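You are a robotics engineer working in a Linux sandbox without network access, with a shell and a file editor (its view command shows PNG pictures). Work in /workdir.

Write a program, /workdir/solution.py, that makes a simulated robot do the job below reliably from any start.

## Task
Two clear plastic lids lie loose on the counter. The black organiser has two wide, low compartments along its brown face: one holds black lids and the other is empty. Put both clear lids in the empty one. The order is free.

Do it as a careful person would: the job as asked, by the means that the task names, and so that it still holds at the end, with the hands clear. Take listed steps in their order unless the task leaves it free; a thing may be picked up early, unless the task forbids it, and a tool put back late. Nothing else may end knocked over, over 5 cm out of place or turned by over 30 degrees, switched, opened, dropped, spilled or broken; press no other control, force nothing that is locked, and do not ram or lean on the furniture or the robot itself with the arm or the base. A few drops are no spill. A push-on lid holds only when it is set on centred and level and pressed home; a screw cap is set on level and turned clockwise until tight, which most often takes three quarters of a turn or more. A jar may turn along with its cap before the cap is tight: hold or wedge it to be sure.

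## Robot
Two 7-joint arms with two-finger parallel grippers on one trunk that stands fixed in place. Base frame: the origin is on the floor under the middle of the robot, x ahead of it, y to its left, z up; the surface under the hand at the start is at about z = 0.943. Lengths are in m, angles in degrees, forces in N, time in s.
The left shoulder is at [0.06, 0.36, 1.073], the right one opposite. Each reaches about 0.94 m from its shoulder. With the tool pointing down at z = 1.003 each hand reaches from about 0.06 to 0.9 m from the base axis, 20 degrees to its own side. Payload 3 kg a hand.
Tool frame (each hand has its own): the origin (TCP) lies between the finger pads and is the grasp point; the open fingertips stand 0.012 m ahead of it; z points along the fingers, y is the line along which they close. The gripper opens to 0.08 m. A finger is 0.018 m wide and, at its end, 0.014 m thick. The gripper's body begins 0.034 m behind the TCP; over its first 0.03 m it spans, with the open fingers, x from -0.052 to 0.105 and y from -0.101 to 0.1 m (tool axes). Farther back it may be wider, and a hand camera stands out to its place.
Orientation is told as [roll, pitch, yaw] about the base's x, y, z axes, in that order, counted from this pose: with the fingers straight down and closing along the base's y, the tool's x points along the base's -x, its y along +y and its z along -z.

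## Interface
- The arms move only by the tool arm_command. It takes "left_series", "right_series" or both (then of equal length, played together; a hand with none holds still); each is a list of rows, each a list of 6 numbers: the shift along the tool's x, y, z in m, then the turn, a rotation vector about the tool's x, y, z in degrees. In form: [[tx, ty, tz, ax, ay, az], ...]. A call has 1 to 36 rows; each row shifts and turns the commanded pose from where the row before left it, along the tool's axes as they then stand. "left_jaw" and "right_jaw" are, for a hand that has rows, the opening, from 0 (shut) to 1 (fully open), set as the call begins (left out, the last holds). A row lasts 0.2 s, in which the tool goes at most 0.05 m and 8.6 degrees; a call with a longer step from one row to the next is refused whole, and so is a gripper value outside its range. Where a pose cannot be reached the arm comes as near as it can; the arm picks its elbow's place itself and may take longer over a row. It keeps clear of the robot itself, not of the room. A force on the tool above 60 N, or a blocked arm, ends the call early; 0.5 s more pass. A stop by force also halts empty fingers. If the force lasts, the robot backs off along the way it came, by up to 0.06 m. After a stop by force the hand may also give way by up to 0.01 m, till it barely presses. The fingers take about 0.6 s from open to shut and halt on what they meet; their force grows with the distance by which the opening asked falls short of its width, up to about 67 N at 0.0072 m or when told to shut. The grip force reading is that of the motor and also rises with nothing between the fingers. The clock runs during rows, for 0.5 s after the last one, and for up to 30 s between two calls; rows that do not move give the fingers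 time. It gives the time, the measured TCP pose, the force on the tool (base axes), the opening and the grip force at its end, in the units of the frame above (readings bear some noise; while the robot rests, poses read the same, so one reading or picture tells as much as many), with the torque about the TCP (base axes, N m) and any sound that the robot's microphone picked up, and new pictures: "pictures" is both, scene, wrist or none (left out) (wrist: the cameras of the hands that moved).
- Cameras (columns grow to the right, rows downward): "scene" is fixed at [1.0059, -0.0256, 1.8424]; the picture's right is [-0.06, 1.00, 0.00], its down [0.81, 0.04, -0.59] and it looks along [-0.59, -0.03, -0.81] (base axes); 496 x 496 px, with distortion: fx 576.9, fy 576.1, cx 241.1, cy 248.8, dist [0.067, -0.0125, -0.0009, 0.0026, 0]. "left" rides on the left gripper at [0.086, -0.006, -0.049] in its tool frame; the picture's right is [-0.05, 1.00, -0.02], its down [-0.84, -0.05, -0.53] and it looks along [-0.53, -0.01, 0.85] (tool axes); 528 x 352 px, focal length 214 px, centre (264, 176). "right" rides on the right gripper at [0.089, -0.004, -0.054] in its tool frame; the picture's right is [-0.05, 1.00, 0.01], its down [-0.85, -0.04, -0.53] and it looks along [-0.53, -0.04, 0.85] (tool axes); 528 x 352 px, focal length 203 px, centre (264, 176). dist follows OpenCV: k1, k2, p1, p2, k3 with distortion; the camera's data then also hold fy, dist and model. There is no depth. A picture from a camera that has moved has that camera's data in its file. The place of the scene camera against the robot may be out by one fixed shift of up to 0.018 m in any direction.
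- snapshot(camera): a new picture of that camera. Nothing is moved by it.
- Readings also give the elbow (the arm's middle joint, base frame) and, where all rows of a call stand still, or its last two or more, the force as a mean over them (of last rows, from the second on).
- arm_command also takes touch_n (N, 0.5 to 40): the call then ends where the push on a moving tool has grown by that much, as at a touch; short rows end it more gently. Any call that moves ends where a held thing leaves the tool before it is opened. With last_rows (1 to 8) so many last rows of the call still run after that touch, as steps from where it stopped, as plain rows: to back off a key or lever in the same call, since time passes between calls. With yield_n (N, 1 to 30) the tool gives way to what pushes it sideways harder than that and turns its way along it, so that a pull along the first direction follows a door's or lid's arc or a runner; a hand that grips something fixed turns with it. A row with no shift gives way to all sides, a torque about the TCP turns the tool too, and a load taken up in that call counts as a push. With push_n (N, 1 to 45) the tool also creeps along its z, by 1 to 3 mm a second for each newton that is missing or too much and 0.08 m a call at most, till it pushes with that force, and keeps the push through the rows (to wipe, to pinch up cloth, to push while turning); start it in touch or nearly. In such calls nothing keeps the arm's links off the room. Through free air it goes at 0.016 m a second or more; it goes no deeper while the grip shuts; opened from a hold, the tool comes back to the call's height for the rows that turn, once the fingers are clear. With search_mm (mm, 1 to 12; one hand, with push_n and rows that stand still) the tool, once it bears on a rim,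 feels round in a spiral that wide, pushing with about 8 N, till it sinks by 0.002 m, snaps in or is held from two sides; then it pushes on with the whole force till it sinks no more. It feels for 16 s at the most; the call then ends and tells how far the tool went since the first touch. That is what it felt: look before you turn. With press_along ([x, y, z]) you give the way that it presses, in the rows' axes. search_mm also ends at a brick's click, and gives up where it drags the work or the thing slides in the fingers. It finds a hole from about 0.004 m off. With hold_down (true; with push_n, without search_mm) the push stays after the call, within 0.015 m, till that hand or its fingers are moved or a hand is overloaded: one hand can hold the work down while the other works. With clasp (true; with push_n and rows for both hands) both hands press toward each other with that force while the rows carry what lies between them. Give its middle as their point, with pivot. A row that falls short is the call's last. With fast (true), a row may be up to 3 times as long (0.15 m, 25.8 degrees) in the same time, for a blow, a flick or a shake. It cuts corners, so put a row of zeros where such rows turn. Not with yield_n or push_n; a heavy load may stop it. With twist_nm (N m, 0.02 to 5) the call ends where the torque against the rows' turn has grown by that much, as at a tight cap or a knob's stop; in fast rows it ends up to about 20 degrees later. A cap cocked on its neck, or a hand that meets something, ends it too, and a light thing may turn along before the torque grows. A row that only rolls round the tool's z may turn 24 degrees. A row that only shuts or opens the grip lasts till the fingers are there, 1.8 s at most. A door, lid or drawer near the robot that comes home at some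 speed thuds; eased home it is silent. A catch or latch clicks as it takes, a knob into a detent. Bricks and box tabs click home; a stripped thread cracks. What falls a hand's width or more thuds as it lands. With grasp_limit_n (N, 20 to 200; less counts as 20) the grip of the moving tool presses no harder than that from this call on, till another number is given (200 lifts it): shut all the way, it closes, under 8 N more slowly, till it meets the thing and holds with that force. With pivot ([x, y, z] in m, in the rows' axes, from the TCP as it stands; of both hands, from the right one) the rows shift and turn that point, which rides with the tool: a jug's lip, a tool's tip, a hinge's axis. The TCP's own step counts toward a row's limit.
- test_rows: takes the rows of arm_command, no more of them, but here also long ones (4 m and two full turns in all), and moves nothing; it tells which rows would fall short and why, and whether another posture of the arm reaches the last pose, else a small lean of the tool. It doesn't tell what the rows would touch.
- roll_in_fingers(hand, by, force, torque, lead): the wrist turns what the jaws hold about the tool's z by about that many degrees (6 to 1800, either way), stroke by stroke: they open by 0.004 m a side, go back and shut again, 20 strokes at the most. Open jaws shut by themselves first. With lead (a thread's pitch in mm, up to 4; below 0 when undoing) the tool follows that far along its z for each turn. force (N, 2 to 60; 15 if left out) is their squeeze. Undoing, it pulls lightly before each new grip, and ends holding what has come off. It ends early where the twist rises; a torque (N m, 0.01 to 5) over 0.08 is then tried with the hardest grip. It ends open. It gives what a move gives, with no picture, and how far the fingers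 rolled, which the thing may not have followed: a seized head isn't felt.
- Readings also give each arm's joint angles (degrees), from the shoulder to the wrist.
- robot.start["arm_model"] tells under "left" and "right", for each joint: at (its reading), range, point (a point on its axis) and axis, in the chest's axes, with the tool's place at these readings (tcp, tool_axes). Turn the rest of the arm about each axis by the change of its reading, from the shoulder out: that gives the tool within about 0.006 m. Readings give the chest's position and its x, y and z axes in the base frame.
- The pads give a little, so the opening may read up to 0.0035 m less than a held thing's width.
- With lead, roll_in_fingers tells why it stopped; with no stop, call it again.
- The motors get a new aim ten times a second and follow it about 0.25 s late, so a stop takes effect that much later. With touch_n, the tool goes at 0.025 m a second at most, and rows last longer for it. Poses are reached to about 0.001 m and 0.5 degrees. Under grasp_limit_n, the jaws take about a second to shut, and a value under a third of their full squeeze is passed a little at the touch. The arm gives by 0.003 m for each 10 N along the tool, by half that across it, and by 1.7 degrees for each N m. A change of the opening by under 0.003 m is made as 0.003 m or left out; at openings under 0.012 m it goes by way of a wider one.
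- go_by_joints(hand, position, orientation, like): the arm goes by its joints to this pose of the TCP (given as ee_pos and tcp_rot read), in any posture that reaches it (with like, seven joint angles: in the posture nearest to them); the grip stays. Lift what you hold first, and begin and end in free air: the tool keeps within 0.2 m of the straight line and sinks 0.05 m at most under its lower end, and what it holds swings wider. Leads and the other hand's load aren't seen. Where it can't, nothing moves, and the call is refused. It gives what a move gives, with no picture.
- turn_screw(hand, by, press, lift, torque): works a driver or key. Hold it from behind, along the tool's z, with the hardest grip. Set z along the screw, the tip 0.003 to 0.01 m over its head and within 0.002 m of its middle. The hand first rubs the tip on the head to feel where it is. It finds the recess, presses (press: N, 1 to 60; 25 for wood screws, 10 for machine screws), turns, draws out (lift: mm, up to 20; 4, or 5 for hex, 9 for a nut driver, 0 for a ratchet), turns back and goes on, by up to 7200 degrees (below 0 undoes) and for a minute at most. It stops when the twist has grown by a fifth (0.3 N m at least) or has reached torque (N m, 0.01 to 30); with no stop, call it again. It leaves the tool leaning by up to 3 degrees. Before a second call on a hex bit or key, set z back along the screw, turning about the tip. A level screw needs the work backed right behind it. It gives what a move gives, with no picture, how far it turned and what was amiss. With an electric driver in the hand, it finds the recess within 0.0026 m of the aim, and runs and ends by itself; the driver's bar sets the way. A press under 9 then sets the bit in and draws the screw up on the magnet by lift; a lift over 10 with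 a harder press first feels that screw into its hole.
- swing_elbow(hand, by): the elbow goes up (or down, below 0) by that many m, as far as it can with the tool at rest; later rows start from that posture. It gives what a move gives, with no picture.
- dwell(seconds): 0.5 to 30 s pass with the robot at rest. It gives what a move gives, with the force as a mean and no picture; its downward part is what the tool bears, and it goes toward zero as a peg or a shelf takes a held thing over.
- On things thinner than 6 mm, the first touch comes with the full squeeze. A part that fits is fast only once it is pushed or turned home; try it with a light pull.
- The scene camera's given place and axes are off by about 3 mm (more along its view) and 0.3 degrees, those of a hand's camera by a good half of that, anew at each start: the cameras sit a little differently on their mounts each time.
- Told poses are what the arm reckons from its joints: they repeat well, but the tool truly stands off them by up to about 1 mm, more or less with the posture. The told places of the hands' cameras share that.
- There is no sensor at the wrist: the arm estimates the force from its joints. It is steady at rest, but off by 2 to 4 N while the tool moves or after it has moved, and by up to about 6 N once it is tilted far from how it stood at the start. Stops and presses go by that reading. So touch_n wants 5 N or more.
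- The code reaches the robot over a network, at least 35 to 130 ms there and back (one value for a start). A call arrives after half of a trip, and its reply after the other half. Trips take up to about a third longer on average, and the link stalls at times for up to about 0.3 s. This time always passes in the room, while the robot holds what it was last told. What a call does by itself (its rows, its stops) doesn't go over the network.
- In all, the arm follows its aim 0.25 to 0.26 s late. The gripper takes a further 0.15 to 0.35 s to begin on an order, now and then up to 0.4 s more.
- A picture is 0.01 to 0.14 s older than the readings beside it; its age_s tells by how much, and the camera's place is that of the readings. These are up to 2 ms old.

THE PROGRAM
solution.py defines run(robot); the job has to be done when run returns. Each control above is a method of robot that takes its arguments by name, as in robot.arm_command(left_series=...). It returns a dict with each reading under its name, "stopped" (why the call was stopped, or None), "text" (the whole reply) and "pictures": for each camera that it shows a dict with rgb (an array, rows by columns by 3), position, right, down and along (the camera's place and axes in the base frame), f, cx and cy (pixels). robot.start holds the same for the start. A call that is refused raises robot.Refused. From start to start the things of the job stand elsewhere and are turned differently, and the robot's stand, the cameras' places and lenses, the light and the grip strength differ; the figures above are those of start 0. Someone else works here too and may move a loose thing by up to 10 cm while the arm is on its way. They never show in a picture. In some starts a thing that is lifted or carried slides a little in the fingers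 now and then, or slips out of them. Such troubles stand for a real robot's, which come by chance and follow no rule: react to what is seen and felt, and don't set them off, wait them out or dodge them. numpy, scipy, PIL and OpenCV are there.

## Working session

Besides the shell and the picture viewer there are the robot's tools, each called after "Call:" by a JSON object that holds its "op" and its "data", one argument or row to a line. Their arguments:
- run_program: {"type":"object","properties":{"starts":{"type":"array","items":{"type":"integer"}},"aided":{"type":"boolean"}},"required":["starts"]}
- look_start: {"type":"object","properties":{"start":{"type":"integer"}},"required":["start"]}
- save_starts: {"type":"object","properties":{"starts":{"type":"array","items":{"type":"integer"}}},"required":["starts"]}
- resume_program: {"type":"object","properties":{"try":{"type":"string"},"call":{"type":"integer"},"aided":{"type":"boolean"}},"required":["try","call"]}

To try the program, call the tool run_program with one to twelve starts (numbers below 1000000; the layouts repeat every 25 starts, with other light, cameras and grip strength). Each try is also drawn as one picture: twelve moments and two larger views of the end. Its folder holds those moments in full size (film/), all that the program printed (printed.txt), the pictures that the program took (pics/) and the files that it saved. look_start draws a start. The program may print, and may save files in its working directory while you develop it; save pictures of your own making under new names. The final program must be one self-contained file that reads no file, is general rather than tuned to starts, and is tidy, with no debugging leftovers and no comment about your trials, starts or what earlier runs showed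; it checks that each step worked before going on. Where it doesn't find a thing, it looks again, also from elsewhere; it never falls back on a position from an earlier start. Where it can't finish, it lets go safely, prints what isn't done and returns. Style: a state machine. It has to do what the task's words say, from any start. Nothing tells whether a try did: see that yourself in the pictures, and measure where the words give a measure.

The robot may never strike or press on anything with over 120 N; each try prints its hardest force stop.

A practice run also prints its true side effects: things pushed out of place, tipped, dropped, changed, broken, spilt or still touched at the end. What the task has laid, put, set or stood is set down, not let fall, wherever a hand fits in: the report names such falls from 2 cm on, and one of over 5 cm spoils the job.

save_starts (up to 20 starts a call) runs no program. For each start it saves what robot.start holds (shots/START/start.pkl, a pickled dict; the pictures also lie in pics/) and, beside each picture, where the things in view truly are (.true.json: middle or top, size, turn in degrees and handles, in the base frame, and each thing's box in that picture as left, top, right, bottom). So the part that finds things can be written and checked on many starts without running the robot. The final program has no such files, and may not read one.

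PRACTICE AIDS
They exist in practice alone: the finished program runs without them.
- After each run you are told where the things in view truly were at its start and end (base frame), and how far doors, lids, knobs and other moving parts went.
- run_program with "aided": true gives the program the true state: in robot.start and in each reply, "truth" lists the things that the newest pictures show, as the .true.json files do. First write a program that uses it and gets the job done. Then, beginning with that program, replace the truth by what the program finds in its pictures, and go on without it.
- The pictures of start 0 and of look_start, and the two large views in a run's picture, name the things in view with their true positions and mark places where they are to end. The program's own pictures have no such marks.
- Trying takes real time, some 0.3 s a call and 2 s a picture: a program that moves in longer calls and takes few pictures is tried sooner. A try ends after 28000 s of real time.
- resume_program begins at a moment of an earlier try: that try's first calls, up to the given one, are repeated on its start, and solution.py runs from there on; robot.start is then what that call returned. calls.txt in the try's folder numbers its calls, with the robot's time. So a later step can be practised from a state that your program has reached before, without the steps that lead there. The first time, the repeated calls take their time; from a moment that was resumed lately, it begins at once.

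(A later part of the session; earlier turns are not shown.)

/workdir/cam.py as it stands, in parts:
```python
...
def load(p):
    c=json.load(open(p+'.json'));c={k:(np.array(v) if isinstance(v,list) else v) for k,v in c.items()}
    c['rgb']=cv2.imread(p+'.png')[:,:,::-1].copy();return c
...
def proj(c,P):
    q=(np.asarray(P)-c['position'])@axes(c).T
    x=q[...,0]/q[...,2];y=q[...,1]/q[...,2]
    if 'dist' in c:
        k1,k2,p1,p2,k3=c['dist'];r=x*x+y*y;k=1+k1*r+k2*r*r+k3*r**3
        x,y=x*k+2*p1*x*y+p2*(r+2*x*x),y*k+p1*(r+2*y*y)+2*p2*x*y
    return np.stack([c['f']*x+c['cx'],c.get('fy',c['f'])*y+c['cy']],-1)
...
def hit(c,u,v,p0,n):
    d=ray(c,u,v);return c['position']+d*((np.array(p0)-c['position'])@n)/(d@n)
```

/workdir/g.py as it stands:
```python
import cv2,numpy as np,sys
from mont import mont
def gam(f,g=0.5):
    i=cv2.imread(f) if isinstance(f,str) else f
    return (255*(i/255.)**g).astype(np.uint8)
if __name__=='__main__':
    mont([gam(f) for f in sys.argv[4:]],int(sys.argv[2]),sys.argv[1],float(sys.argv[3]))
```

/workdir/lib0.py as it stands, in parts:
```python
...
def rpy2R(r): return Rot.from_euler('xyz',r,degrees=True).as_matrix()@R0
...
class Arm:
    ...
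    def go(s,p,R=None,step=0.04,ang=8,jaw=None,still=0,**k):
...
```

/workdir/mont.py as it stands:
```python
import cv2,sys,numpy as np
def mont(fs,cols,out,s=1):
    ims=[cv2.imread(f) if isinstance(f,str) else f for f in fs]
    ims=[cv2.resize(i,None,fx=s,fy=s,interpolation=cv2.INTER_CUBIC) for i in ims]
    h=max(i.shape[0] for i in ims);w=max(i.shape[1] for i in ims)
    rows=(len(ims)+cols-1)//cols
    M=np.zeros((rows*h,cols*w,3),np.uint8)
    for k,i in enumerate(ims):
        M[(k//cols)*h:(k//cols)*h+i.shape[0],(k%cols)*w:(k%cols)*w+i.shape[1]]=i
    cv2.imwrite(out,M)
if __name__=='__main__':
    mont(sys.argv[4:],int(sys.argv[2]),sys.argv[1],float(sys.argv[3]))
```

```bash
cd /workdir; cat > prof.py <<'E'
from cam import *
from scipy import ndimage as ni
from scipy.optimize import minimize
np.set_printoptions(precision=4,suppress=True)
D='runs/003_start0/pics/'
C=[load(D+n) for n in ['002_left','003_left','004_left','006_left','008_left','009_left','012_left']]
E=[]
for c in C:
    g=c['rgb'].astype(np.float32)[:,:,2]
    m=cv2.medianBlur(c['rgb'][:,:,2].copy(),9).astype(np.float32)
    E.append(cv2.GaussianBlur(np.clip(g-m,0,25),(0,0),0.6))
t=np.linspace(0,2*np.pi,180,endpoint=False)
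def sc(cx,cy,r,z,off=0.5):
    r=np.asarray(r)[...,None];z=np.asarray(z)[...,None]
    P=np.stack(np.broadcast_arrays(cx+r*np.cos(t),cy+r*np.sin(t),z+0*t),-1)
    s=[]
    for c,e in zip(C,E):
        q=proj(c,P)-off
        s.append(ni.map_coordinates(e,[q[...,1],q[...,0]],order=1).mean(-1))
    return np.array(s)
R,Z=np.meshgrid(np.arange(0.005,0.052,0.0005),0.943+np.arange(0.025,-0.004,-0.0005))
r=minimize(lambda p:-(sc(p[0]/1e3,p[1]/1e3,R,Z).mean(0)**3).mean(),[576,89],method='Nelder-Mead',options=dict(initial_simplex=[[576,89],[577,89],[576,90]],xatol=.05,fatol=1))
print(r.x)
S=sc(*r.x/1e3,R,Z);S=np.exp(np.log(S+.5).mean(0))
mx=(ni.maximum_filter(S,3)==S)&(S>S.max()*.45)
for i,j in zip(*np.nonzero(mx)): print(round(R[i,j],4),round(Z[i,j]-.943,4),round(S[i,j],1))
cv2.imwrite('v/a.jpg',cv2.resize((S/S.max()*255).astype(np.uint8),None,fx=9,fy=9,interpolation=cv2.INTER_CUBIC))
from g import gam
from mont import mont
mont(['v/a.jpg',cv2.resize(gam(D+'003_left.png')[140:300,70:270],None,fx=4,fy=4,interpolation=cv2.INTER_CUBIC),cv2.resize(gam(D+'006_left.png')[245:345,100:280],None,fx=4.5,fy=4.5,interpolation=cv2.INTER_CUBIC),cv2.resize(gam(D+'014_right.png')[170:330,190:390],None,fx=4,fy=4,interpolation=cv2.INTER_CUBIC)],2,'v/b.jpg',.85)
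E
python3 prof.py
```

```text
[590.4307  95.9805]
0.007 0.025 6.6
0.011 0.0245 5.8
0.0065 0.024 6.5
0.0175 0.024 5.5
0.0085 0.0235 6.1
0.0135 0.0235 6.1
0.033 0.0235 3.1
0.0115 0.023 5.6
0.0055 0.0215 6.5
0.019 0.0215 6.7
0.0255 0.0215 4.9
0.027 0.02 4.8
0.005 0.0195 6.3
0.013 0.019 4.7
0.0415 0.019 3.4
0.0425 0.019 3.4
0.021 0.0185 5.4
0.005 0.018 6.3
0.0195 0.0175 5.6
0.0095 0.0165 5.7
0.011 0.0165 5.8
0.0295 0.016 5.0
0.0055 0.0155 5.8
0.0165 0.0155 5.4
0.02 0.0155 5.2
0.011 0.015 5.9
0.035 0.015 3.9
0.0375 0.015 3.9
0.015 0.014 5.0
0.0065 0.0135 6.0
0.0265 0.0135 4.6
0.0305 0.0135 4.6
0.011 0.013 6.0
0.025 0.013 4.6
0.035 0.012 4.4
0.043 0.0115 3.8
0.007 0.011 6.1
0.032 0.011 4.4
0.0215 0.0105 5.0
0.0235 0.01 4.9
0.028 0.0095 4.6
0.031 0.0085 5.2
0.049 0.0085 3.4
0.032 0.008 5.2
0.0435 0.008 3.5
0.005 0.0075 4.9
0.021 0.0075 5.0
0.022 0.0075 5.0
0.028 0.0075 4.5
0.0145 0.0065 4.2
0.022 0.006 5.1
0.018 0.005 4.7
0.019 0.005 4.7
0.0435 0.005 3.9
0.0515 0.0045 3.2
0.016 0.004 5.1
0.0365 0.0035 5.6
0.041 0.0035 3.9
0.012 0.003 4.8
0.014 0.003 4.8
0.005 0.0025 5.0
0.0445 0.0015 4.0
0.0235 0.001 4.2
0.0295 0.001 4.1
0.0335 0.001 4.4
0.0505 0.0005 3.4
0.017 0.0 5.0
0.0425 -0.0005 4.0
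0.0445 -0.0005 4.1
0.027 -0.001 4.4
0.0315 -0.001 4.2
0.007 -0.0015 4.0
0.0055 -0.002 3.8
0.0105 -0.002 4.2
0.0125 -0.002 4.1
0.0195 -0.0025 4.7
0.0235 -0.003 5.0
0.0055 -0.0035 3.8
0.014 -0.0035 4.3
0.018 -0.0035 4.7
0.031 -0.0035 4.0
0.038 -0.0035 4.7
0.05 -0.0035 3.1
```

View /workdir/v/b.jpg

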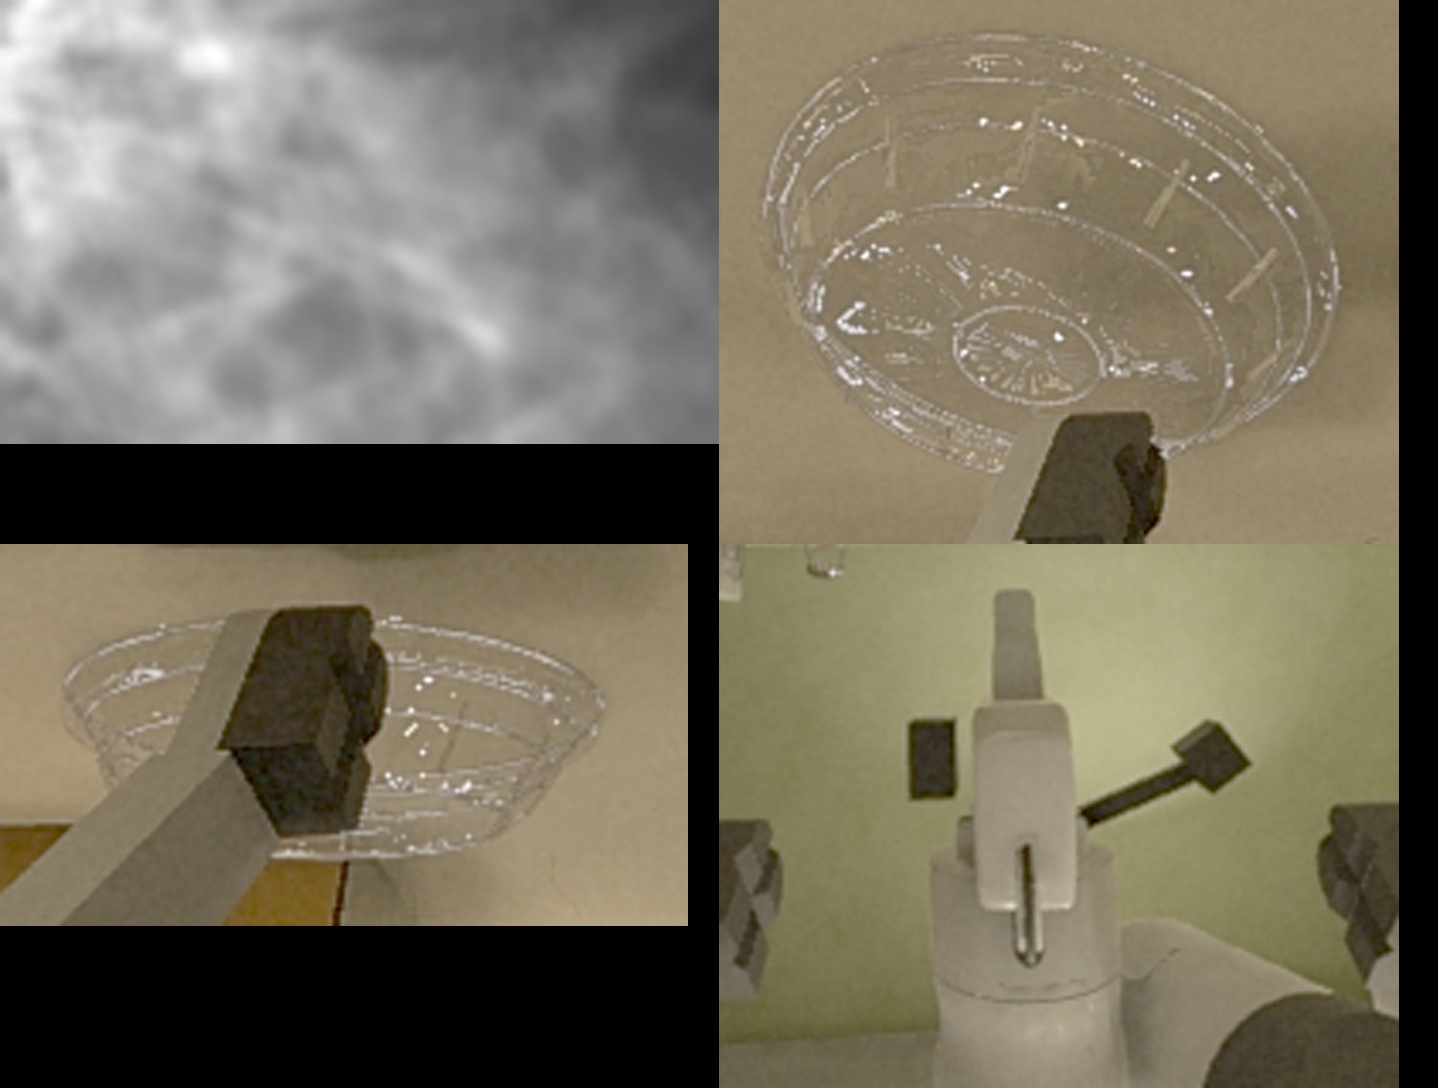

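```bash
cd /workdir; python3 - <<'E'
src=open('prof.py').read().split('r=minimize')[0]
exec(src)
best=[]
for dx in np.arange(-2,2.1,1):
  for dy in np.arange(-2,2.1,1):
    S=sc(.576+dx/1e3,.089+dy/1e3,R,Z).mean(0);S=S-ni.gaussian_filter(S,3);best.append((S[:,45:].std(),dx,dy))
_,dx,dy=max(best);print(dx,dy)
S=sc(.576+dx/1e3,.089+dy/1e3,R,Z);S=np.exp(np.log(S+.5).mean(0))
mx=(ni.maximum_filter(S,5)==S)&(S-ni.gaussian_filter(S,4)>1.2)
for i,j in zip(*np.nonzero(mx)): print(round(R[i,j],4),round(Z[i,j]-.943,4),round(S[i,j],1))
# hand geometry from the side view
import pickle
from lib0 import *
o=pickle.load(open('runs/003_start0/out.pkl','rb'))[-1]
p=np.array(o['left_ee_pos']);Rl=rpy2R(o['left_tcp_rot']);c=load(D+'014_right')
def h(n,x,y,yy):
    u=190+(x-719)/3.4;v=170+(y-544)/3.4
    print(n,Rl.T@(hit(c,u,v,p+Rl[:,1]*yy,Rl[:,1])-p))
for n,x,y,yy in [('tip',995,591,-.052),('tip',1033,591,-.052),('fbase',990,700,-.066),('fbase',1044,700,-.066),('body',975,706,-.098),('body',1068,706,-.098),('body',1076,800,-.098),('body',972,800,-.098),('body',1075,908,-.1),('box',909,720,-.02),('box',956,718,-.02),('box',909,799,-.02),('cam',1211,719,-.015),('cam',1251,764,-.015),('cam',1214,794,-.015),('cam',1172,749,-.015),('stalk',1085,815,0),('stalk',1190,772,0),('flange',930,860,0),('flange',1113,860,0)]: h(n,x,y,yy)
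E
cat > ovl.py <<'E'
from cam import *
from g import gam
from mont import mont
import sys
def edges():
    E=[]
    for v in (.070,-.198,-.064):
        E+=[[(-.07,v,0),(-.07,v,.058)],[(-.07,v,.058),(.123,v,.168)],[(.123,v,.168),(.198,v,.168)],[(.198,v,.168),(.198,v,0)]][:4 if v!=-.064 else 0]
    return E
ims=[]
for s in [6,8,7,4,3,9]:
    c=load(f'shots/{s}/pics/000_scene')
    t=[t for t in json.load(open(f'shots/{s}/pics/000_scene.true.json'))['things'] if 'bay' in t['name']][0]
    a=np.radians(t['yaw']+90);B=np.array([[np.cos(a),np.sin(a),0],[-np.sin(a),np.cos(a),0],[0,0,1]]);O=np.array(t['top'])-[0,0,.004]
    m=proj(c,O+np.array([.04,-.06,.08])@B).astype(int)
    x0=int(np.clip(m[0]-115,0,496-230));y0=int(np.clip(m[1]-115,0,496-230));print(s,x0,y0)
    im=cv2.resize(gam(cv2.GaussianBlur(c['rgb'][y0:y0+230,x0:x0+230,::-1],(0,0),.5),.35),None,fx=2.2,fy=2.2,interpolation=cv2.INTER_CUBIC)
    for e in edges():
        for q in (proj(c,O+np.array(e)@B)-[x0,y0])*2.2: cv2.circle(im,tuple(q.astype(int)),2,(0,0,255),-1)
    ims.append(im)
mont(ims,3,'v/a.jpg')
E
python3 ovl.py
```

```text
2.0 2.0
0.005 0.025 7.2
0.032 0.021 7.3
0.0115 0.0205 6.3
0.0445 0.008 6.8
0.0485 0.0035 6.4
tip [-0.0071 -0.052   0.0131]
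tip [ 0.0092 -0.052   0.0125]
fbase [-0.0108 -0.066  -0.0323]
fbase [ 0.0108 -0.066  -0.033 ]
body [-0.0156 -0.098  -0.0327]
body [ 0.0174 -0.098  -0.0337]
body [ 0.0184 -0.098  -0.0658]
body [-0.0178 -0.098  -0.0649]
body [ 0.0159 -0.1    -0.1005]
box [-0.05   -0.02   -0.0425]
box [-0.0279 -0.02   -0.0422]
box [-0.0508 -0.02   -0.078 ]
cam [ 0.0907 -0.015  -0.0468]
cam [ 0.1071 -0.015  -0.0676]
cam [ 0.0892 -0.015  -0.0804]
cam [ 0.0717 -0.015  -0.0598]
stalk [ 0.0314 -0.     -0.0913]
stalk [ 0.0829  0.     -0.0727]
flange [-0.044  -0.     -0.1102]
flange [ 0.0435 -0.     -0.1122]
6 70 266
8 6 266
7 31 118
4 0 189
3 266 199
9 0 259
```

View /workdir/v/a.jpg

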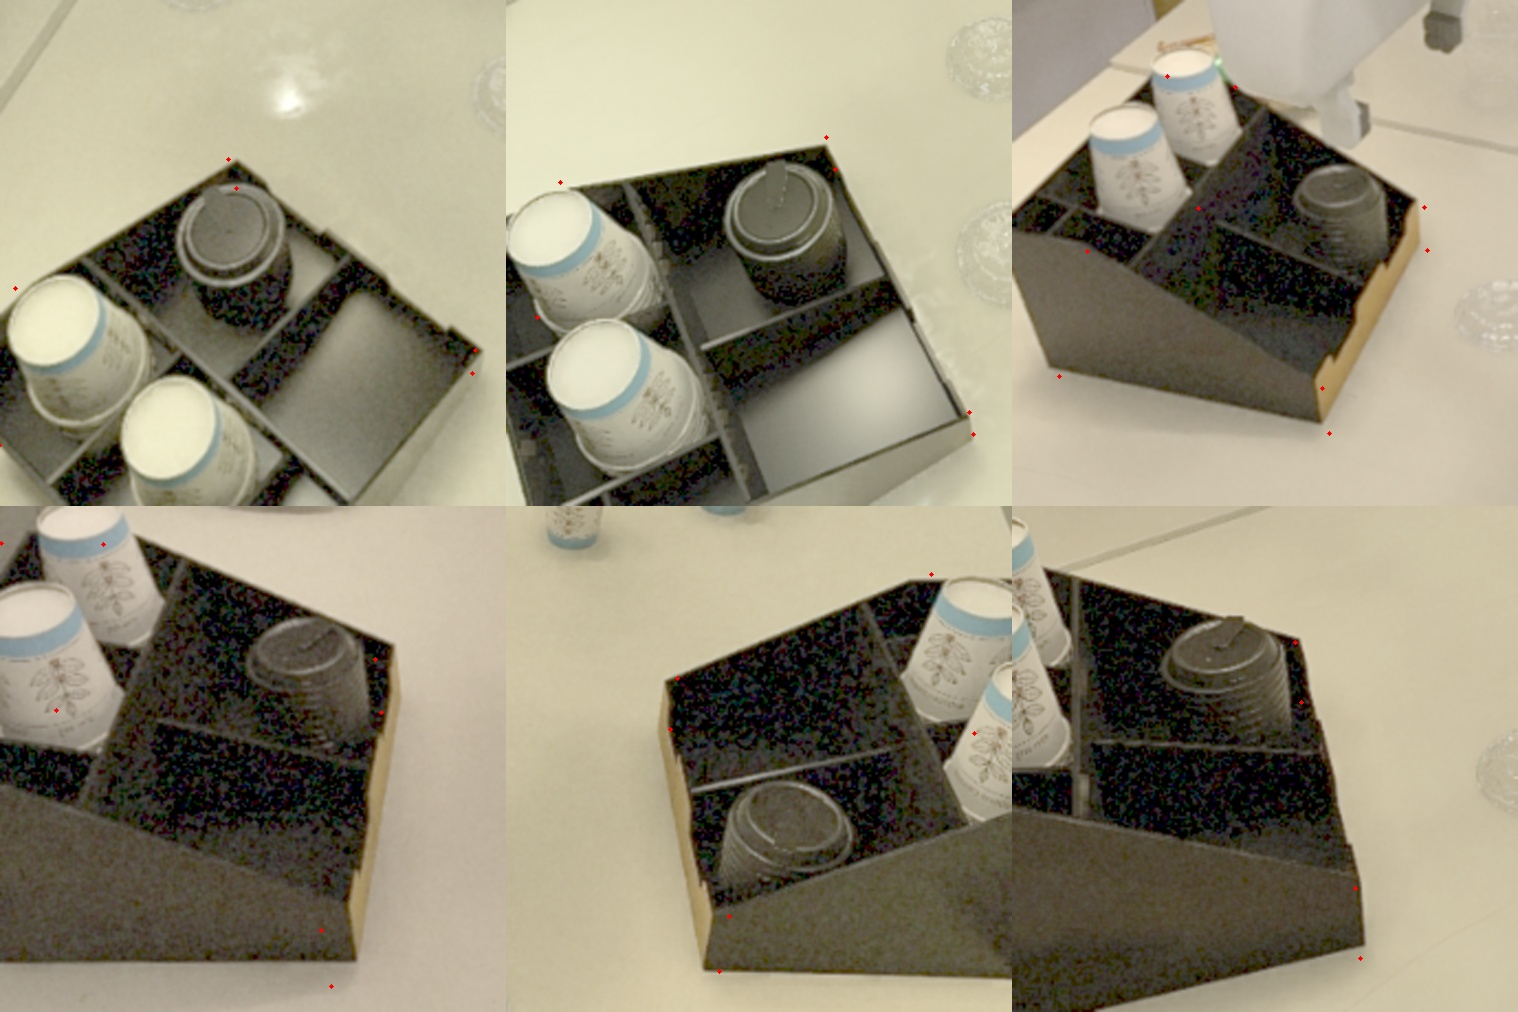

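```bash
cd /workdir; python3 - <<'E'
from cam import *
from g import gam
from mont import mont
D='runs/003_start0/pics/'
a=np.radians(-9);B=np.array([[np.cos(a),np.sin(a),0],[-np.sin(a),np.cos(a),0],[0,0,1]]);O=np.array([.733,-.016,.943])
ims=[]
def rect(n,kind,val):
    c=load(D+n)
    if kind=='v':
        U,W=np.meshgrid(np.arange(-.09,.21,.0005),np.arange(.19,-.01,-.0005));P=np.stack([U,U*0+val,W],-1)
    else:
        U,W=np.meshgrid(np.arange(.09,-.21,-.0005),np.arange(.19,-.01,-.0005));P=np.stack([U*0+val,U,W],-1)
    q=(proj(c,O+P@B)-.5).astype(np.float32)
    im=cv2.remap(gam(cv2.GaussianBlur(c['rgb'][:,:,::-1],(0,0),.6),.35),q[...,0],q[...,1],cv2.INTER_CUBIC)
    for x in range(20,600,40):
        for y in range(20,400,40): cv2.circle(im,(x,y),2 if x==180 or y==380 else 1,(0,0,255),-1)
    ims.append(im)
rect('012_left','v',-.064);rect('011_left','v',-.064);rect('012_left','v',.069);rect('008_left','u',-.07);rect('010_left','u',.07);rect('011_left','u',.07)
mont(ims,2,'v/a.jpg')
E
```

```text
(no output)
```

View /workdir/v/a.jpg

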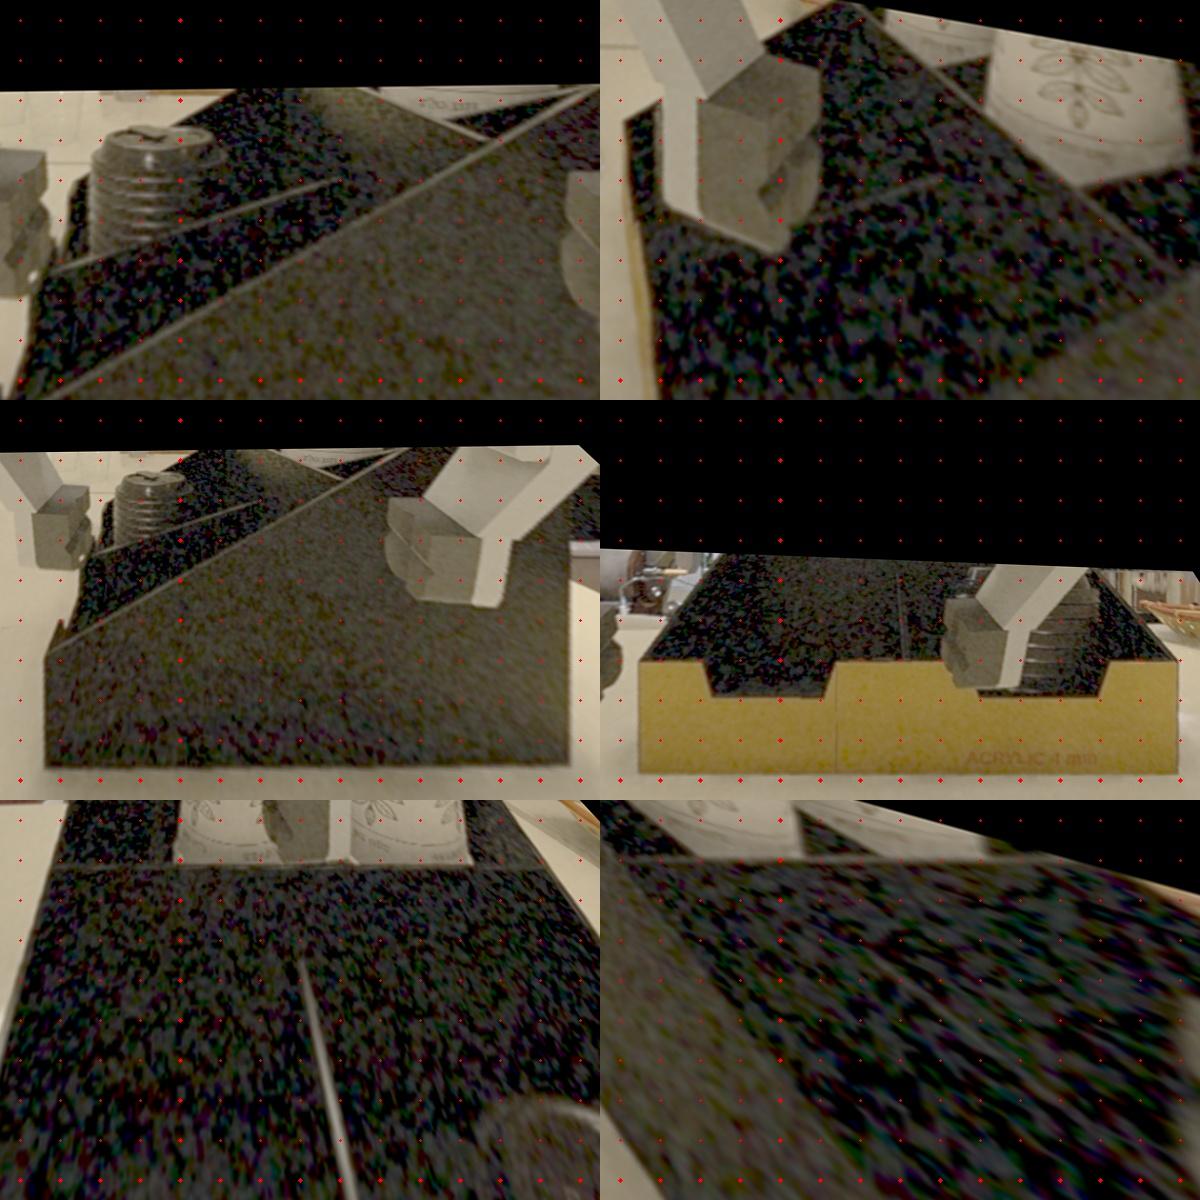

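```bash
cd /workdir; python3 - <<'E'
import json,numpy as np
for s in range(25):
    th=[]
    for c in ['scene','left','right']: th+=json.load(open(f'shots/{s}/pics/000_{c}.true.json'))['things']
    t=[t for t in th if 'bay' in t['name']][0]
    a=np.radians(t['yaw']+90);B=np.array([[np.cos(a),np.sin(a),0],[-np.sin(a),np.cos(a),0],[0,0,1]]);O=np.array(t['top'])-[0,0,.004]
    f=lambda n:sorted({tuple(float(x) for x in np.round(B@(np.array(x['centre'])-O),3)) for x in th if x['name']==n},key=lambda p:-p[2])
    d=[(round(float(np.hypot(O[0]-.06,O[1]-y)),3),round(np.degrees(np.arctan2(O[1]-y,O[0]-.06)-a))) for y in(.36,-.36)]
    print(s,'reach',d,'lids',[p[:2] for p in f('clear lid')],f('black lid')[:1],f('paper cup'))
E
cat lib0.py > solution.py; cat >> solution.py <<'E'
def lid(r,near):
    ls=[t for t in r['truth'] if t['name']=='clear lid']
    t=min(ls,key=lambda t:np.linalg.norm(np.array(t['centre'])-near));print('   lid',t['centre'],t['tilt'],t['foot_top_z']);return np.array(t['centre'])
def run(robot):
    L=Arm(robot,'left')
    c=np.array([0.571,0.155,0.952]);Z=0.943
    def at(h): return np.array([c[0],c[1],Z+h])
    r=L.go(at(.10),rpy2R([0,0,0]),still=2)
    r=L.go(at(.05),rpy2R([0,0,0]),pictures='wrist',still=2);c=lid(r,c)
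    r=L.go(at(.045),rpy2R([0,0,0]),pictures='wrist',still=2);c=lid(r,c)
    r=L.go(at(.010),step=0.002,touch_n=5,pictures='wrist');c=lid(r,c);print(r['text'][:200])
    def trial(R,h):
        nonlocal c
        L.go(at(.045),R,still=1)
        L.go(at(h),R,step=.01,still=1)
        r=L.go(L.p,R,jaw=0,grasp_limit_n=20,still=4,pictures='wrist');lid(r,c)
        r=L.go(at(h+.015),R,step=.005,still=2,pictures='wrist');lid(r,c)
        r=L.go(at(h+.015),R,still=15,pictures='wrist');lid(r,c)
        r=L.go(at(h+.001),R,step=.005)
        r=L.go(L.p,R,jaw=1,still=2)
        r=L.go(at(.06),R,pictures='wrist');c=lid(r,c)
    trial(rpy2R([0,0,0]),.021)
    trial(rpy2R([0,0,0]),.024)
    L.go(at(.2))
    for yaw in (-60,-120,-180): L.go(at(.2),rpy2R([0,0,yaw]))
    print(L.last['left_joint angles'])
    for pitch in (25,45):
        trial(Rot.from_euler('y',-pitch,degrees=True).as_matrix()@rpy2R([0,0,180]),.023)
E
```

```text
0 reach [(0.771, -20), (0.756, 36)] lids [(-0.187, 0.144), (-0.134, -0.242)] [(-0.013, -0.143, 0.092)] [(0.126, -0.142, 0.171)]
1 reach [(0.923, -26), (0.913, 20)] lids [(-0.351, -0.043), (-0.423, -0.191)] [] []
2 reach [(0.778, -21), (0.801, 34)] lids [(-0.212, 0.076), (-0.186, -0.21)] [(-0.012, -0.144, 0.093)] []
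3 reach [(0.828, -21), (0.979, 25)] lids [(-0.291, -0.037), (-0.262, -0.235)] [] []
4 reach [(0.852, -21), (0.949, 26)] lids [(-0.224, 0.015), (-0.252, -0.124)] [] []
5 reach [(0.742, -30), (0.713, 30)] lids [(-0.316, 0.096), (-0.159, -0.163)] [(-0.013, -0.144, 0.093)] [(0.124, -0.143, 0.171)]
6 reach [(0.849, -2), (0.941, 45)] lids [(-0.309, -0.049), (-0.223, -0.405)] [] []
7 reach [(0.667, -34), (0.76, 26)] lids [(-0.123, 0.242), (-0.188, -0.112)] [] []
8 reach [(0.778, -12), (0.945, 36)] lids [(-0.262, -0.236), (-0.174, -0.051)] [] []
9 reach [(0.828, 2), (0.932, 49)] lids [(-0.262, 0.057), (-0.228, -0.056)] [] [(-0.314, 0.369, 0.046)]
10 reach [(0.731, -40), (0.801, 16)] lids [(-0.187, -0.046), (-0.208, 0.253)] [(-0.01, -0.143, 0.093)] []
11 reach [(0.905, 5), (0.939, 50)] lids [(-0.298, -0.165), (-0.19, 0.075)] [] []
12 reach [(0.894, -36), (0.842, 13)] lids [(-0.236, -0.116), (-0.144, 0.029)] [] []
13 reach [(0.672, -26), (0.697, 37)] lids [(-0.296, -0.174), (-0.322, 0.089)] [(-0.011, -0.143, 0.093)] [(0.126, -0.142, 0.171), (0.126, -0.142, 0.162), (0.126, -0.142, 0.152), (0.126, -0.142, 0.143), (0.126, -0.142, 0.133)]
14 reach [(0.89, -39), (0.823, 11)] lids [(-0.197, 0.1), (-0.094, 0.302)] [] []
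15 reach [(0.826, -26), (0.957, 21)] lids [(-0.277, 0.123), (-0.221, -0.119)] [] [(-0.133, 0.384, 0.046)]
16 reach [(0.913, -16), (0.816, 32)] lids [(-0.259, 0.169), (-0.155, -0.302)] [] []
17 reach [(0.905, -43), (0.889, 4)] lids [(-0.3, -0.164), (-0.126, 0.229)] [] []
18 reach [(0.973, -5), (0.931, 39)] lids [(-0.159, -0.038), (-0.234, -0.267)] [] []
19 reach [(0.763, 4), (0.943, 52)] lids [(-0.263, 0.011), (-0.162, -0.261)] [] [(-0.34, 0.297, 0.046)]
20 reach [(0.646, -36), (0.734, 26)] lids [(-0.143, -0.029), (-0.276, 0.157)] [(-0.012, -0.143, 0.092)] [(0.126, -0.037, 0.171), (0.126, -0.143, 0.171)]
21 reach [(0.881, -52), (0.805, -1)] lids [(-0.179, -0.043), (-0.163, 0.123)] [] []
22 reach [(0.752, -20), (0.868, 32)] lids [(-0.283, 0.125), (-0.265, -0.276)] [] []
23 reach [(0.906, -11), (0.843, 38)] lids [(-0.282, 0.081), (-0.189, -0.269)] [(-0.011, -0.143, 0.093)] []
24 reach [(0.9, -4), (1.013, 39)] lids [(-0.177, 0.016), (-0.298, 0.143)] [] []
```

Call:
{"op": "run_program", "data": {
  "starts": [0],
  "aided": true
}}

```text
start 0: the program ran to its end; ended at 69 s after 40 calls; force stops 0; side effects: the hand isn't clear of clear lid; picture: runs/004_start0/film.png
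truly, at the start (base frame, m): clear lid middle [0.563, -0.234, 0.952], turned -61.0 degrees; organiser front left bay top [0.733, -0.016, 0.947], turned -99.0 degrees; clear lid middle [0.571, 0.155, 0.952], turned 103.0 degrees; black lid middle [0.698, -0.155, 1.035], turned -122.0 degrees; black lid middle [0.698, -0.155, 1.027], turned 92.0 degrees; black lid middle [0.698, -0.155, 1.019], turned -9.0 degrees; black lid middle [0.698, -0.155, 1.011], turned 137.0 degrees; black lid middle [0.698, -0.154, 1.003], turned -32.0 degrees; black lid middle [0.698, -0.154, 0.995], turned 2.0 degrees; black lid middle [0.698, -0.154, 0.987], turned 81.0 degrees; black lid middle [0.698, -0.154, 0.979], turned -88.0 degrees; paper cup middle [0.835, -0.176, 1.114], turned -17.0 degrees; black lid middle [0.698, -0.154, 0.971], turned -144.0 degrees
truly, at the end (base frame, m): clear lid middle [0.563, -0.234, 0.952], turned -61.0 degrees; organiser front left bay top [0.733, -0.016, 0.947], turned -99.0 degrees; clear lid middle [0.573, 0.15, 0.952], turned 101.0 degrees; black lid middle [0.698, -0.154, 0.987], turned 81.0 degrees; black lid middle [0.698, -0.154, 0.979], turned -88.0 degrees; black lid middle [0.698, -0.154, 0.995], turned 2.0 degrees; black lid middle [0.698, -0.154, 0.971], turned -144.0 degrees; black lid middle [0.698, -0.154, 1.003], turned -32.0 degrees; black lid middle [0.698, -0.154, 0.964], turned -21.0 degrees; black lid middle [0.698, -0.155, 1.011], turned 137.0 degrees; black lid middle [0.698, -0.154, 0.956], turned -122.0 degrees; black lid middle [0.698, -0.155, 1.019], turned -9.0 degrees; black lid middle [0.698, -0.155, 1.027], turned 92.0 degrees; black lid middle [0.698, -0.155, 1.035], turned -122.0 degrees; black cup organiser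 middle [0.782, -0.09, 1.026], turned -99.0 degrees; paper cup middle [0.851, -0.072, 1.114], turned 164.0 degrees
truly, parts that move: top counter chest drawer slides from 0 (shut) to 475 (open) mm: 0 at the start, 0 to 0 on the way, 0 at the end
7, 111.5, 0.1, 71.7, -161.3]
left go [0.574 0.184 0.988] -> [0.5737, 0.1838, 0.9883] [-0.1, 25.2, 180.0] F [2.9, 0.1, 0.5] w 0.0798 0.0 None
left go [0.574 0.184 0.966] -> [0.5743, 0.1835, 0.9671] [0.1, 25.2, 179.9] F [1.0, -0.4, 4.5] w 0.08 0.7 None
left go [0.5743 0.1835 0.9671] -> [0.5754, 0.1839, 0.9715] [0.3, 25.0, -179.5] F [1.5, 0.3, 10.2] w 0.0709 17.2 None
   lid [0.575, 0.185, 0.952] 0 [0.943, 0.962]
left go [0.574 0.184 0.981] -> [0.573, 0.1837, 0.977] [-0.2, 24.8, 179.9] F [2.4, 0.0, 4.5] w 0.0631 15.6 stopped in row 4 (left hand): the held thing left the tool; the commanded pose is now the measured one
   lid [0.573, 0.184, 0.952] 0 [0.943, 0.962]
left go [0.574 0.184 0.981] -> [0.5739, 0.1839, 0.9786] [0.2, 24.7, -180.0] F [1.8, -1.1, -0.5] w 0.0549 0.0 stopped in row 3 (left hand): the held thing left the tool; the commanded pose is now the measured one
   lid [0.573, 0.185, 0.952] 0 [0.943, 0.962]
left go [0.574 0.184 0.967] -> [0.5737, 0.184, 0.9776] [0.2, 25.4, -179.9] F [-2.2, 2.9, 21.2] w 0.0376 2.3 None
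left go [0.5737 0.184  0.9776] -> [0.5754, 0.1876, 0.9763] [1.5, 25.2, -179.0] F [-0.7, 10.3, 20.3] w 0.0792 0.2 None
left go [0.574 0.184 1.003] -> [0.5728, 0.1796, 0.9935] [-1.7, 24.2, 178.9] F [2.5, 0.1, -0.5] w 0.08 0.0 None
   lid [0.574, 0.168, 0.952] 0 [0.943, 0.962]
left go [0.574 0.168 0.988] -> [0.574, 0.168, 0.9882] [0.3, 45.2, -179.8] F [3.0, -1.1, 1.2] w 0.08 0.0 None
left go [0.574 0.168 0.966] -> [0.5737, 0.1675, 0.9673] [0.0, 45.1, 180.0] F [2.5, -1.8, 4.2] w 0.08 0.1 None
left go [0.5737 0.1675 0.9673] -> [0.5761, 0.1676, 0.974] [0.2, 45.6, -179.6] F [6.6, -3.2, 20.4] w 0.0665 12.5 None
   lid [0.574, 0.168, 0.952] 0 [0.943, 0.962]
left go [0.574 0.168 0.981] -> [0.5724, 0.1682, 0.9762] [-0.1, 44.5, 179.6] F [5.8, -1.5, 8.8] w 0.0633 13.2 None
   lid [0.572, 0.169, 0.952] 0 [0.943, 0.962]
left go [0.574 0.168 0.981] -> [0.5733, 0.168, 0.9777] [-0.3, 44.9, 179.9] F [2.9, -1.6, 0.5] w 0.0565 0.0 stopped in row 4 (left hand): the held thing left the tool; the commanded pose is now the measured one
   lid [0.572, 0.17, 0.952] 0 [0.943, 0.962]
left go [0.574 0.168 0.967] -> [0.5733, 0.1681, 0.9774] [0.3, 45.5, -179.5] F [-1.1, 3.1, 21.3] w 0.039 11.1 None
left go [0.5733 0.1681 0.9774] -> [0.5745, 0.172, 0.976] [1.7, 45.0, -178.8] F [0.4, 10.3, 20.6] w 0.0789 0.1 None
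left go [0.574 0.168 1.003] -> [0.5733, 0.1639, 0.9932] [-1.8, 44.3, 178.3] F [1.7, -0.9, -0.1] w 0.0798 0.0 None
   lid [0.573, 0.15, 0.952] 0 [0.943, 0.962]
```

```bash
cd /workdir; head -42 runs/004_start0/printed.txt | cut -c1-170;  python3 g.py v/a.jpg 3 1 runs/004_start0/pics/0{04,07,08,15,16,27}_left.png
```

```text
left go [0.571 0.155 1.043] -> [0.5709, 0.1548, 1.0433] [0.0, -0.2, 0.0] F [0.7, -1.6, -0.1] w 0.08 0.1 None
left go [0.571 0.155 0.993] -> [0.5713, 0.1549, 0.9929] [-0.1, 0.2, 0.0] F [0.8, 0.3, -1.3] w 0.08 0.0 None
   lid [0.571, 0.155, 0.952] 0 [0.943, 0.962]
left go [0.571 0.155 0.988] -> [0.5713, 0.1548, 0.9886] [-0.1, 0.2, 0.0] F [1.0, 0.6, -0.2] w 0.08 0.0 None
   lid [0.571, 0.155, 0.952] 0 [0.943, 0.962]
left go [0.571 0.155 0.953] -> [0.5714, 0.1549, 0.965] [-0.1, 0.2, 0.0] F [0.9, -0.5, 0.2] w 0.08 0.1 stopped in row 15 (left hand): the force on the tool changed by as m
   lid [0.571, 0.155, 0.952] 0 [0.943, 0.962]
t: 9.5
left_ee_pos: [0.5714, 0.1549, 0.965]
left_tcp_rot: [-0.1, 0.2, 0.0]
left_ft_force: [0.9, -0.5, 0.2]
left_moment: [0.09, 0.37, 0.02]
left_grip_width: 0.08
left_grip_force: 0.1
left_joint angles:
left go [0.571 0.155 0.988] -> [0.5703, 0.1552, 0.9879] [0.0, -0.3, 0.0] F [0.4, -0.8, -1.6] w 0.08 0.0 None
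left go [0.571 0.155 0.964] -> [0.5707, 0.1551, 0.9649] [-0.1, 0.2, 0.0] F [0.7, -1.1, 2.4] w 0.08 0.0 None
left go [0.5707 0.1551 0.9649] -> [0.5721, 0.154, 0.9702] [0.1, -0.3, -0.1] F [0.3, -1.3, 11.8] w 0.0691 15.8 None
   lid [0.571, 0.154, 0.952] 0 [0.943, 0.962]
left go [0.571 0.155 0.979] -> [0.5705, 0.1561, 0.9751] [0.0, 0.0, -0.1] F [0.2, -0.2, 4.2] w 0.058 0.1 stopped in row 4 (left hand): the held thing left the tool; the co
   lid [0.572, 0.156, 0.952] 0 [0.943, 0.962]
left go [0.571 0.155 0.979] -> [0.5707, 0.1549, 0.9764] [0.0, 0.4, 0.0] F [0.5, -0.1, -1.3] w 0.0 37.6 None
   lid [0.572, 0.156, 0.952] 0 [0.943, 0.962]
left go [0.571 0.155 0.965] -> [0.571, 0.1548, 0.9749] [0.0, -0.4, 0.0] F [-6.6, 2.7, 19.1] w 0.0 37.2 None
left go [0.571  0.1548 0.9749] -> [0.5715, 0.1507, 0.974] [0.9, -0.2, 0.0] F [-1.5, -6.7, 14.6] w 0.079 0.0 None
left go [0.571 0.155 1.003] -> [0.5705, 0.1589, 0.994] [-0.9, 0.5, 0.0] F [0.5, 0.6, -1.6] w 0.0795 0.0 None
   lid [0.573, 0.174, 0.952] 0 [0.943, 0.962]
left go [0.573 0.174 0.988] -> [0.5735, 0.1744, 0.9886] [0.1, 0.0, -0.1] F [0.3, -1.7, -1.8] w 0.0795 0.1 None
left go [0.573 0.174 0.967] -> [0.5727, 0.1743, 0.9667] [0.1, 0.0, -0.1] F [0.8, -0.8, 0.4] w 0.0795 0.0 None
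left go [0.5727 0.1743 0.9667] -> [0.5735, 0.1744, 0.9711] [0.0, -0.4, -0.1] F [1.0, 0.5, 7.2] w 0.0678 14.6 None
   lid [0.573, 0.175, 0.952] 0 [0.943, 0.962]
left go [0.573 0.174 0.982] -> [0.5724, 0.1742, 0.9769] [0.0, 0.3, 0.2] F [0.8, -0.5, -3.1] w 0.063 0.0 stopped in row 4 (left hand): the held thing left the tool; the co
   lid [0.573, 0.175, 0.952] 0 [0.943, 0.962]
left go [0.573 0.174 0.982] -> [0.5726, 0.1742, 0.9819] [0.0, 0.0, 0.2] F [1.5, -0.8, -1.3] w 0.0 0.0 None
   lid [0.573, 0.175, 0.952] 0 [0.943, 0.962]
left go [0.573 0.174 0.968] -> [0.5727, 0.174, 0.9748] [0.0, -0.3, -0.3] F [-3.0, 2.4, 13.9] w 0.0 0.1 None
left go [0.5727 0.174  0.9748] -> [0.5739, 0.1705, 0.9745] [0.5, -0.1, -0.3] F [0.3, -5.3, 11.9] w 0.0793 0.1 None
left go [0.573 0.174 1.003] -> [0.5725, 0.178, 0.9967] [-0.4, 0.4, 0.2] F [0.7, 0.1, -2.1] w 0.0798 0.1 None
   lid [0.574, 0.184, 0.952] 0 [0.943, 0.962]
left go [0.574 0.184 1.143] -> [0.5734, 0.1834, 1.1437] [-0.5, 0.3, 0.2] F [1.2, -0.5, -1.7] w 0.0798 0.0 None
left go [0.574 0.184 1.143] -> [0.5746, 0.1837, 1.1424] [0.0, 0.2, -60.0] F [1.3, -1.2, -0.5] w 0.0798 0.2 None
left go [0.574 0.184 1.143] -> [0.5738, 0.1843, 1.1432] [-0.1, 0.0, -119.9] F [0.5, -1.0, -1.4] w 0.0798 0.0 None[ WARN:0@0.008] global loadsave.cpp:275 findDecoder imread_('runs/004_start0/pics/004_left.png'): can't open/read file: check file path/integrity
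Traceback (most recent call last):
  File "/workdir/g.py", line 7, in <module>
    mont([gam(f) for f in sys.argv[4:]],int(sys.argv[2]),sys.argv[1],float(sys.argv[3]))
          ~~~^^^
  File "/workdir/g.py", line 5, in gam
    return (255*(i/255.)**g).astype(np.uint8)
                 ~^~~~~
TypeError: unsupported operand type(s) for /: 'NoneType' and 'float'
```

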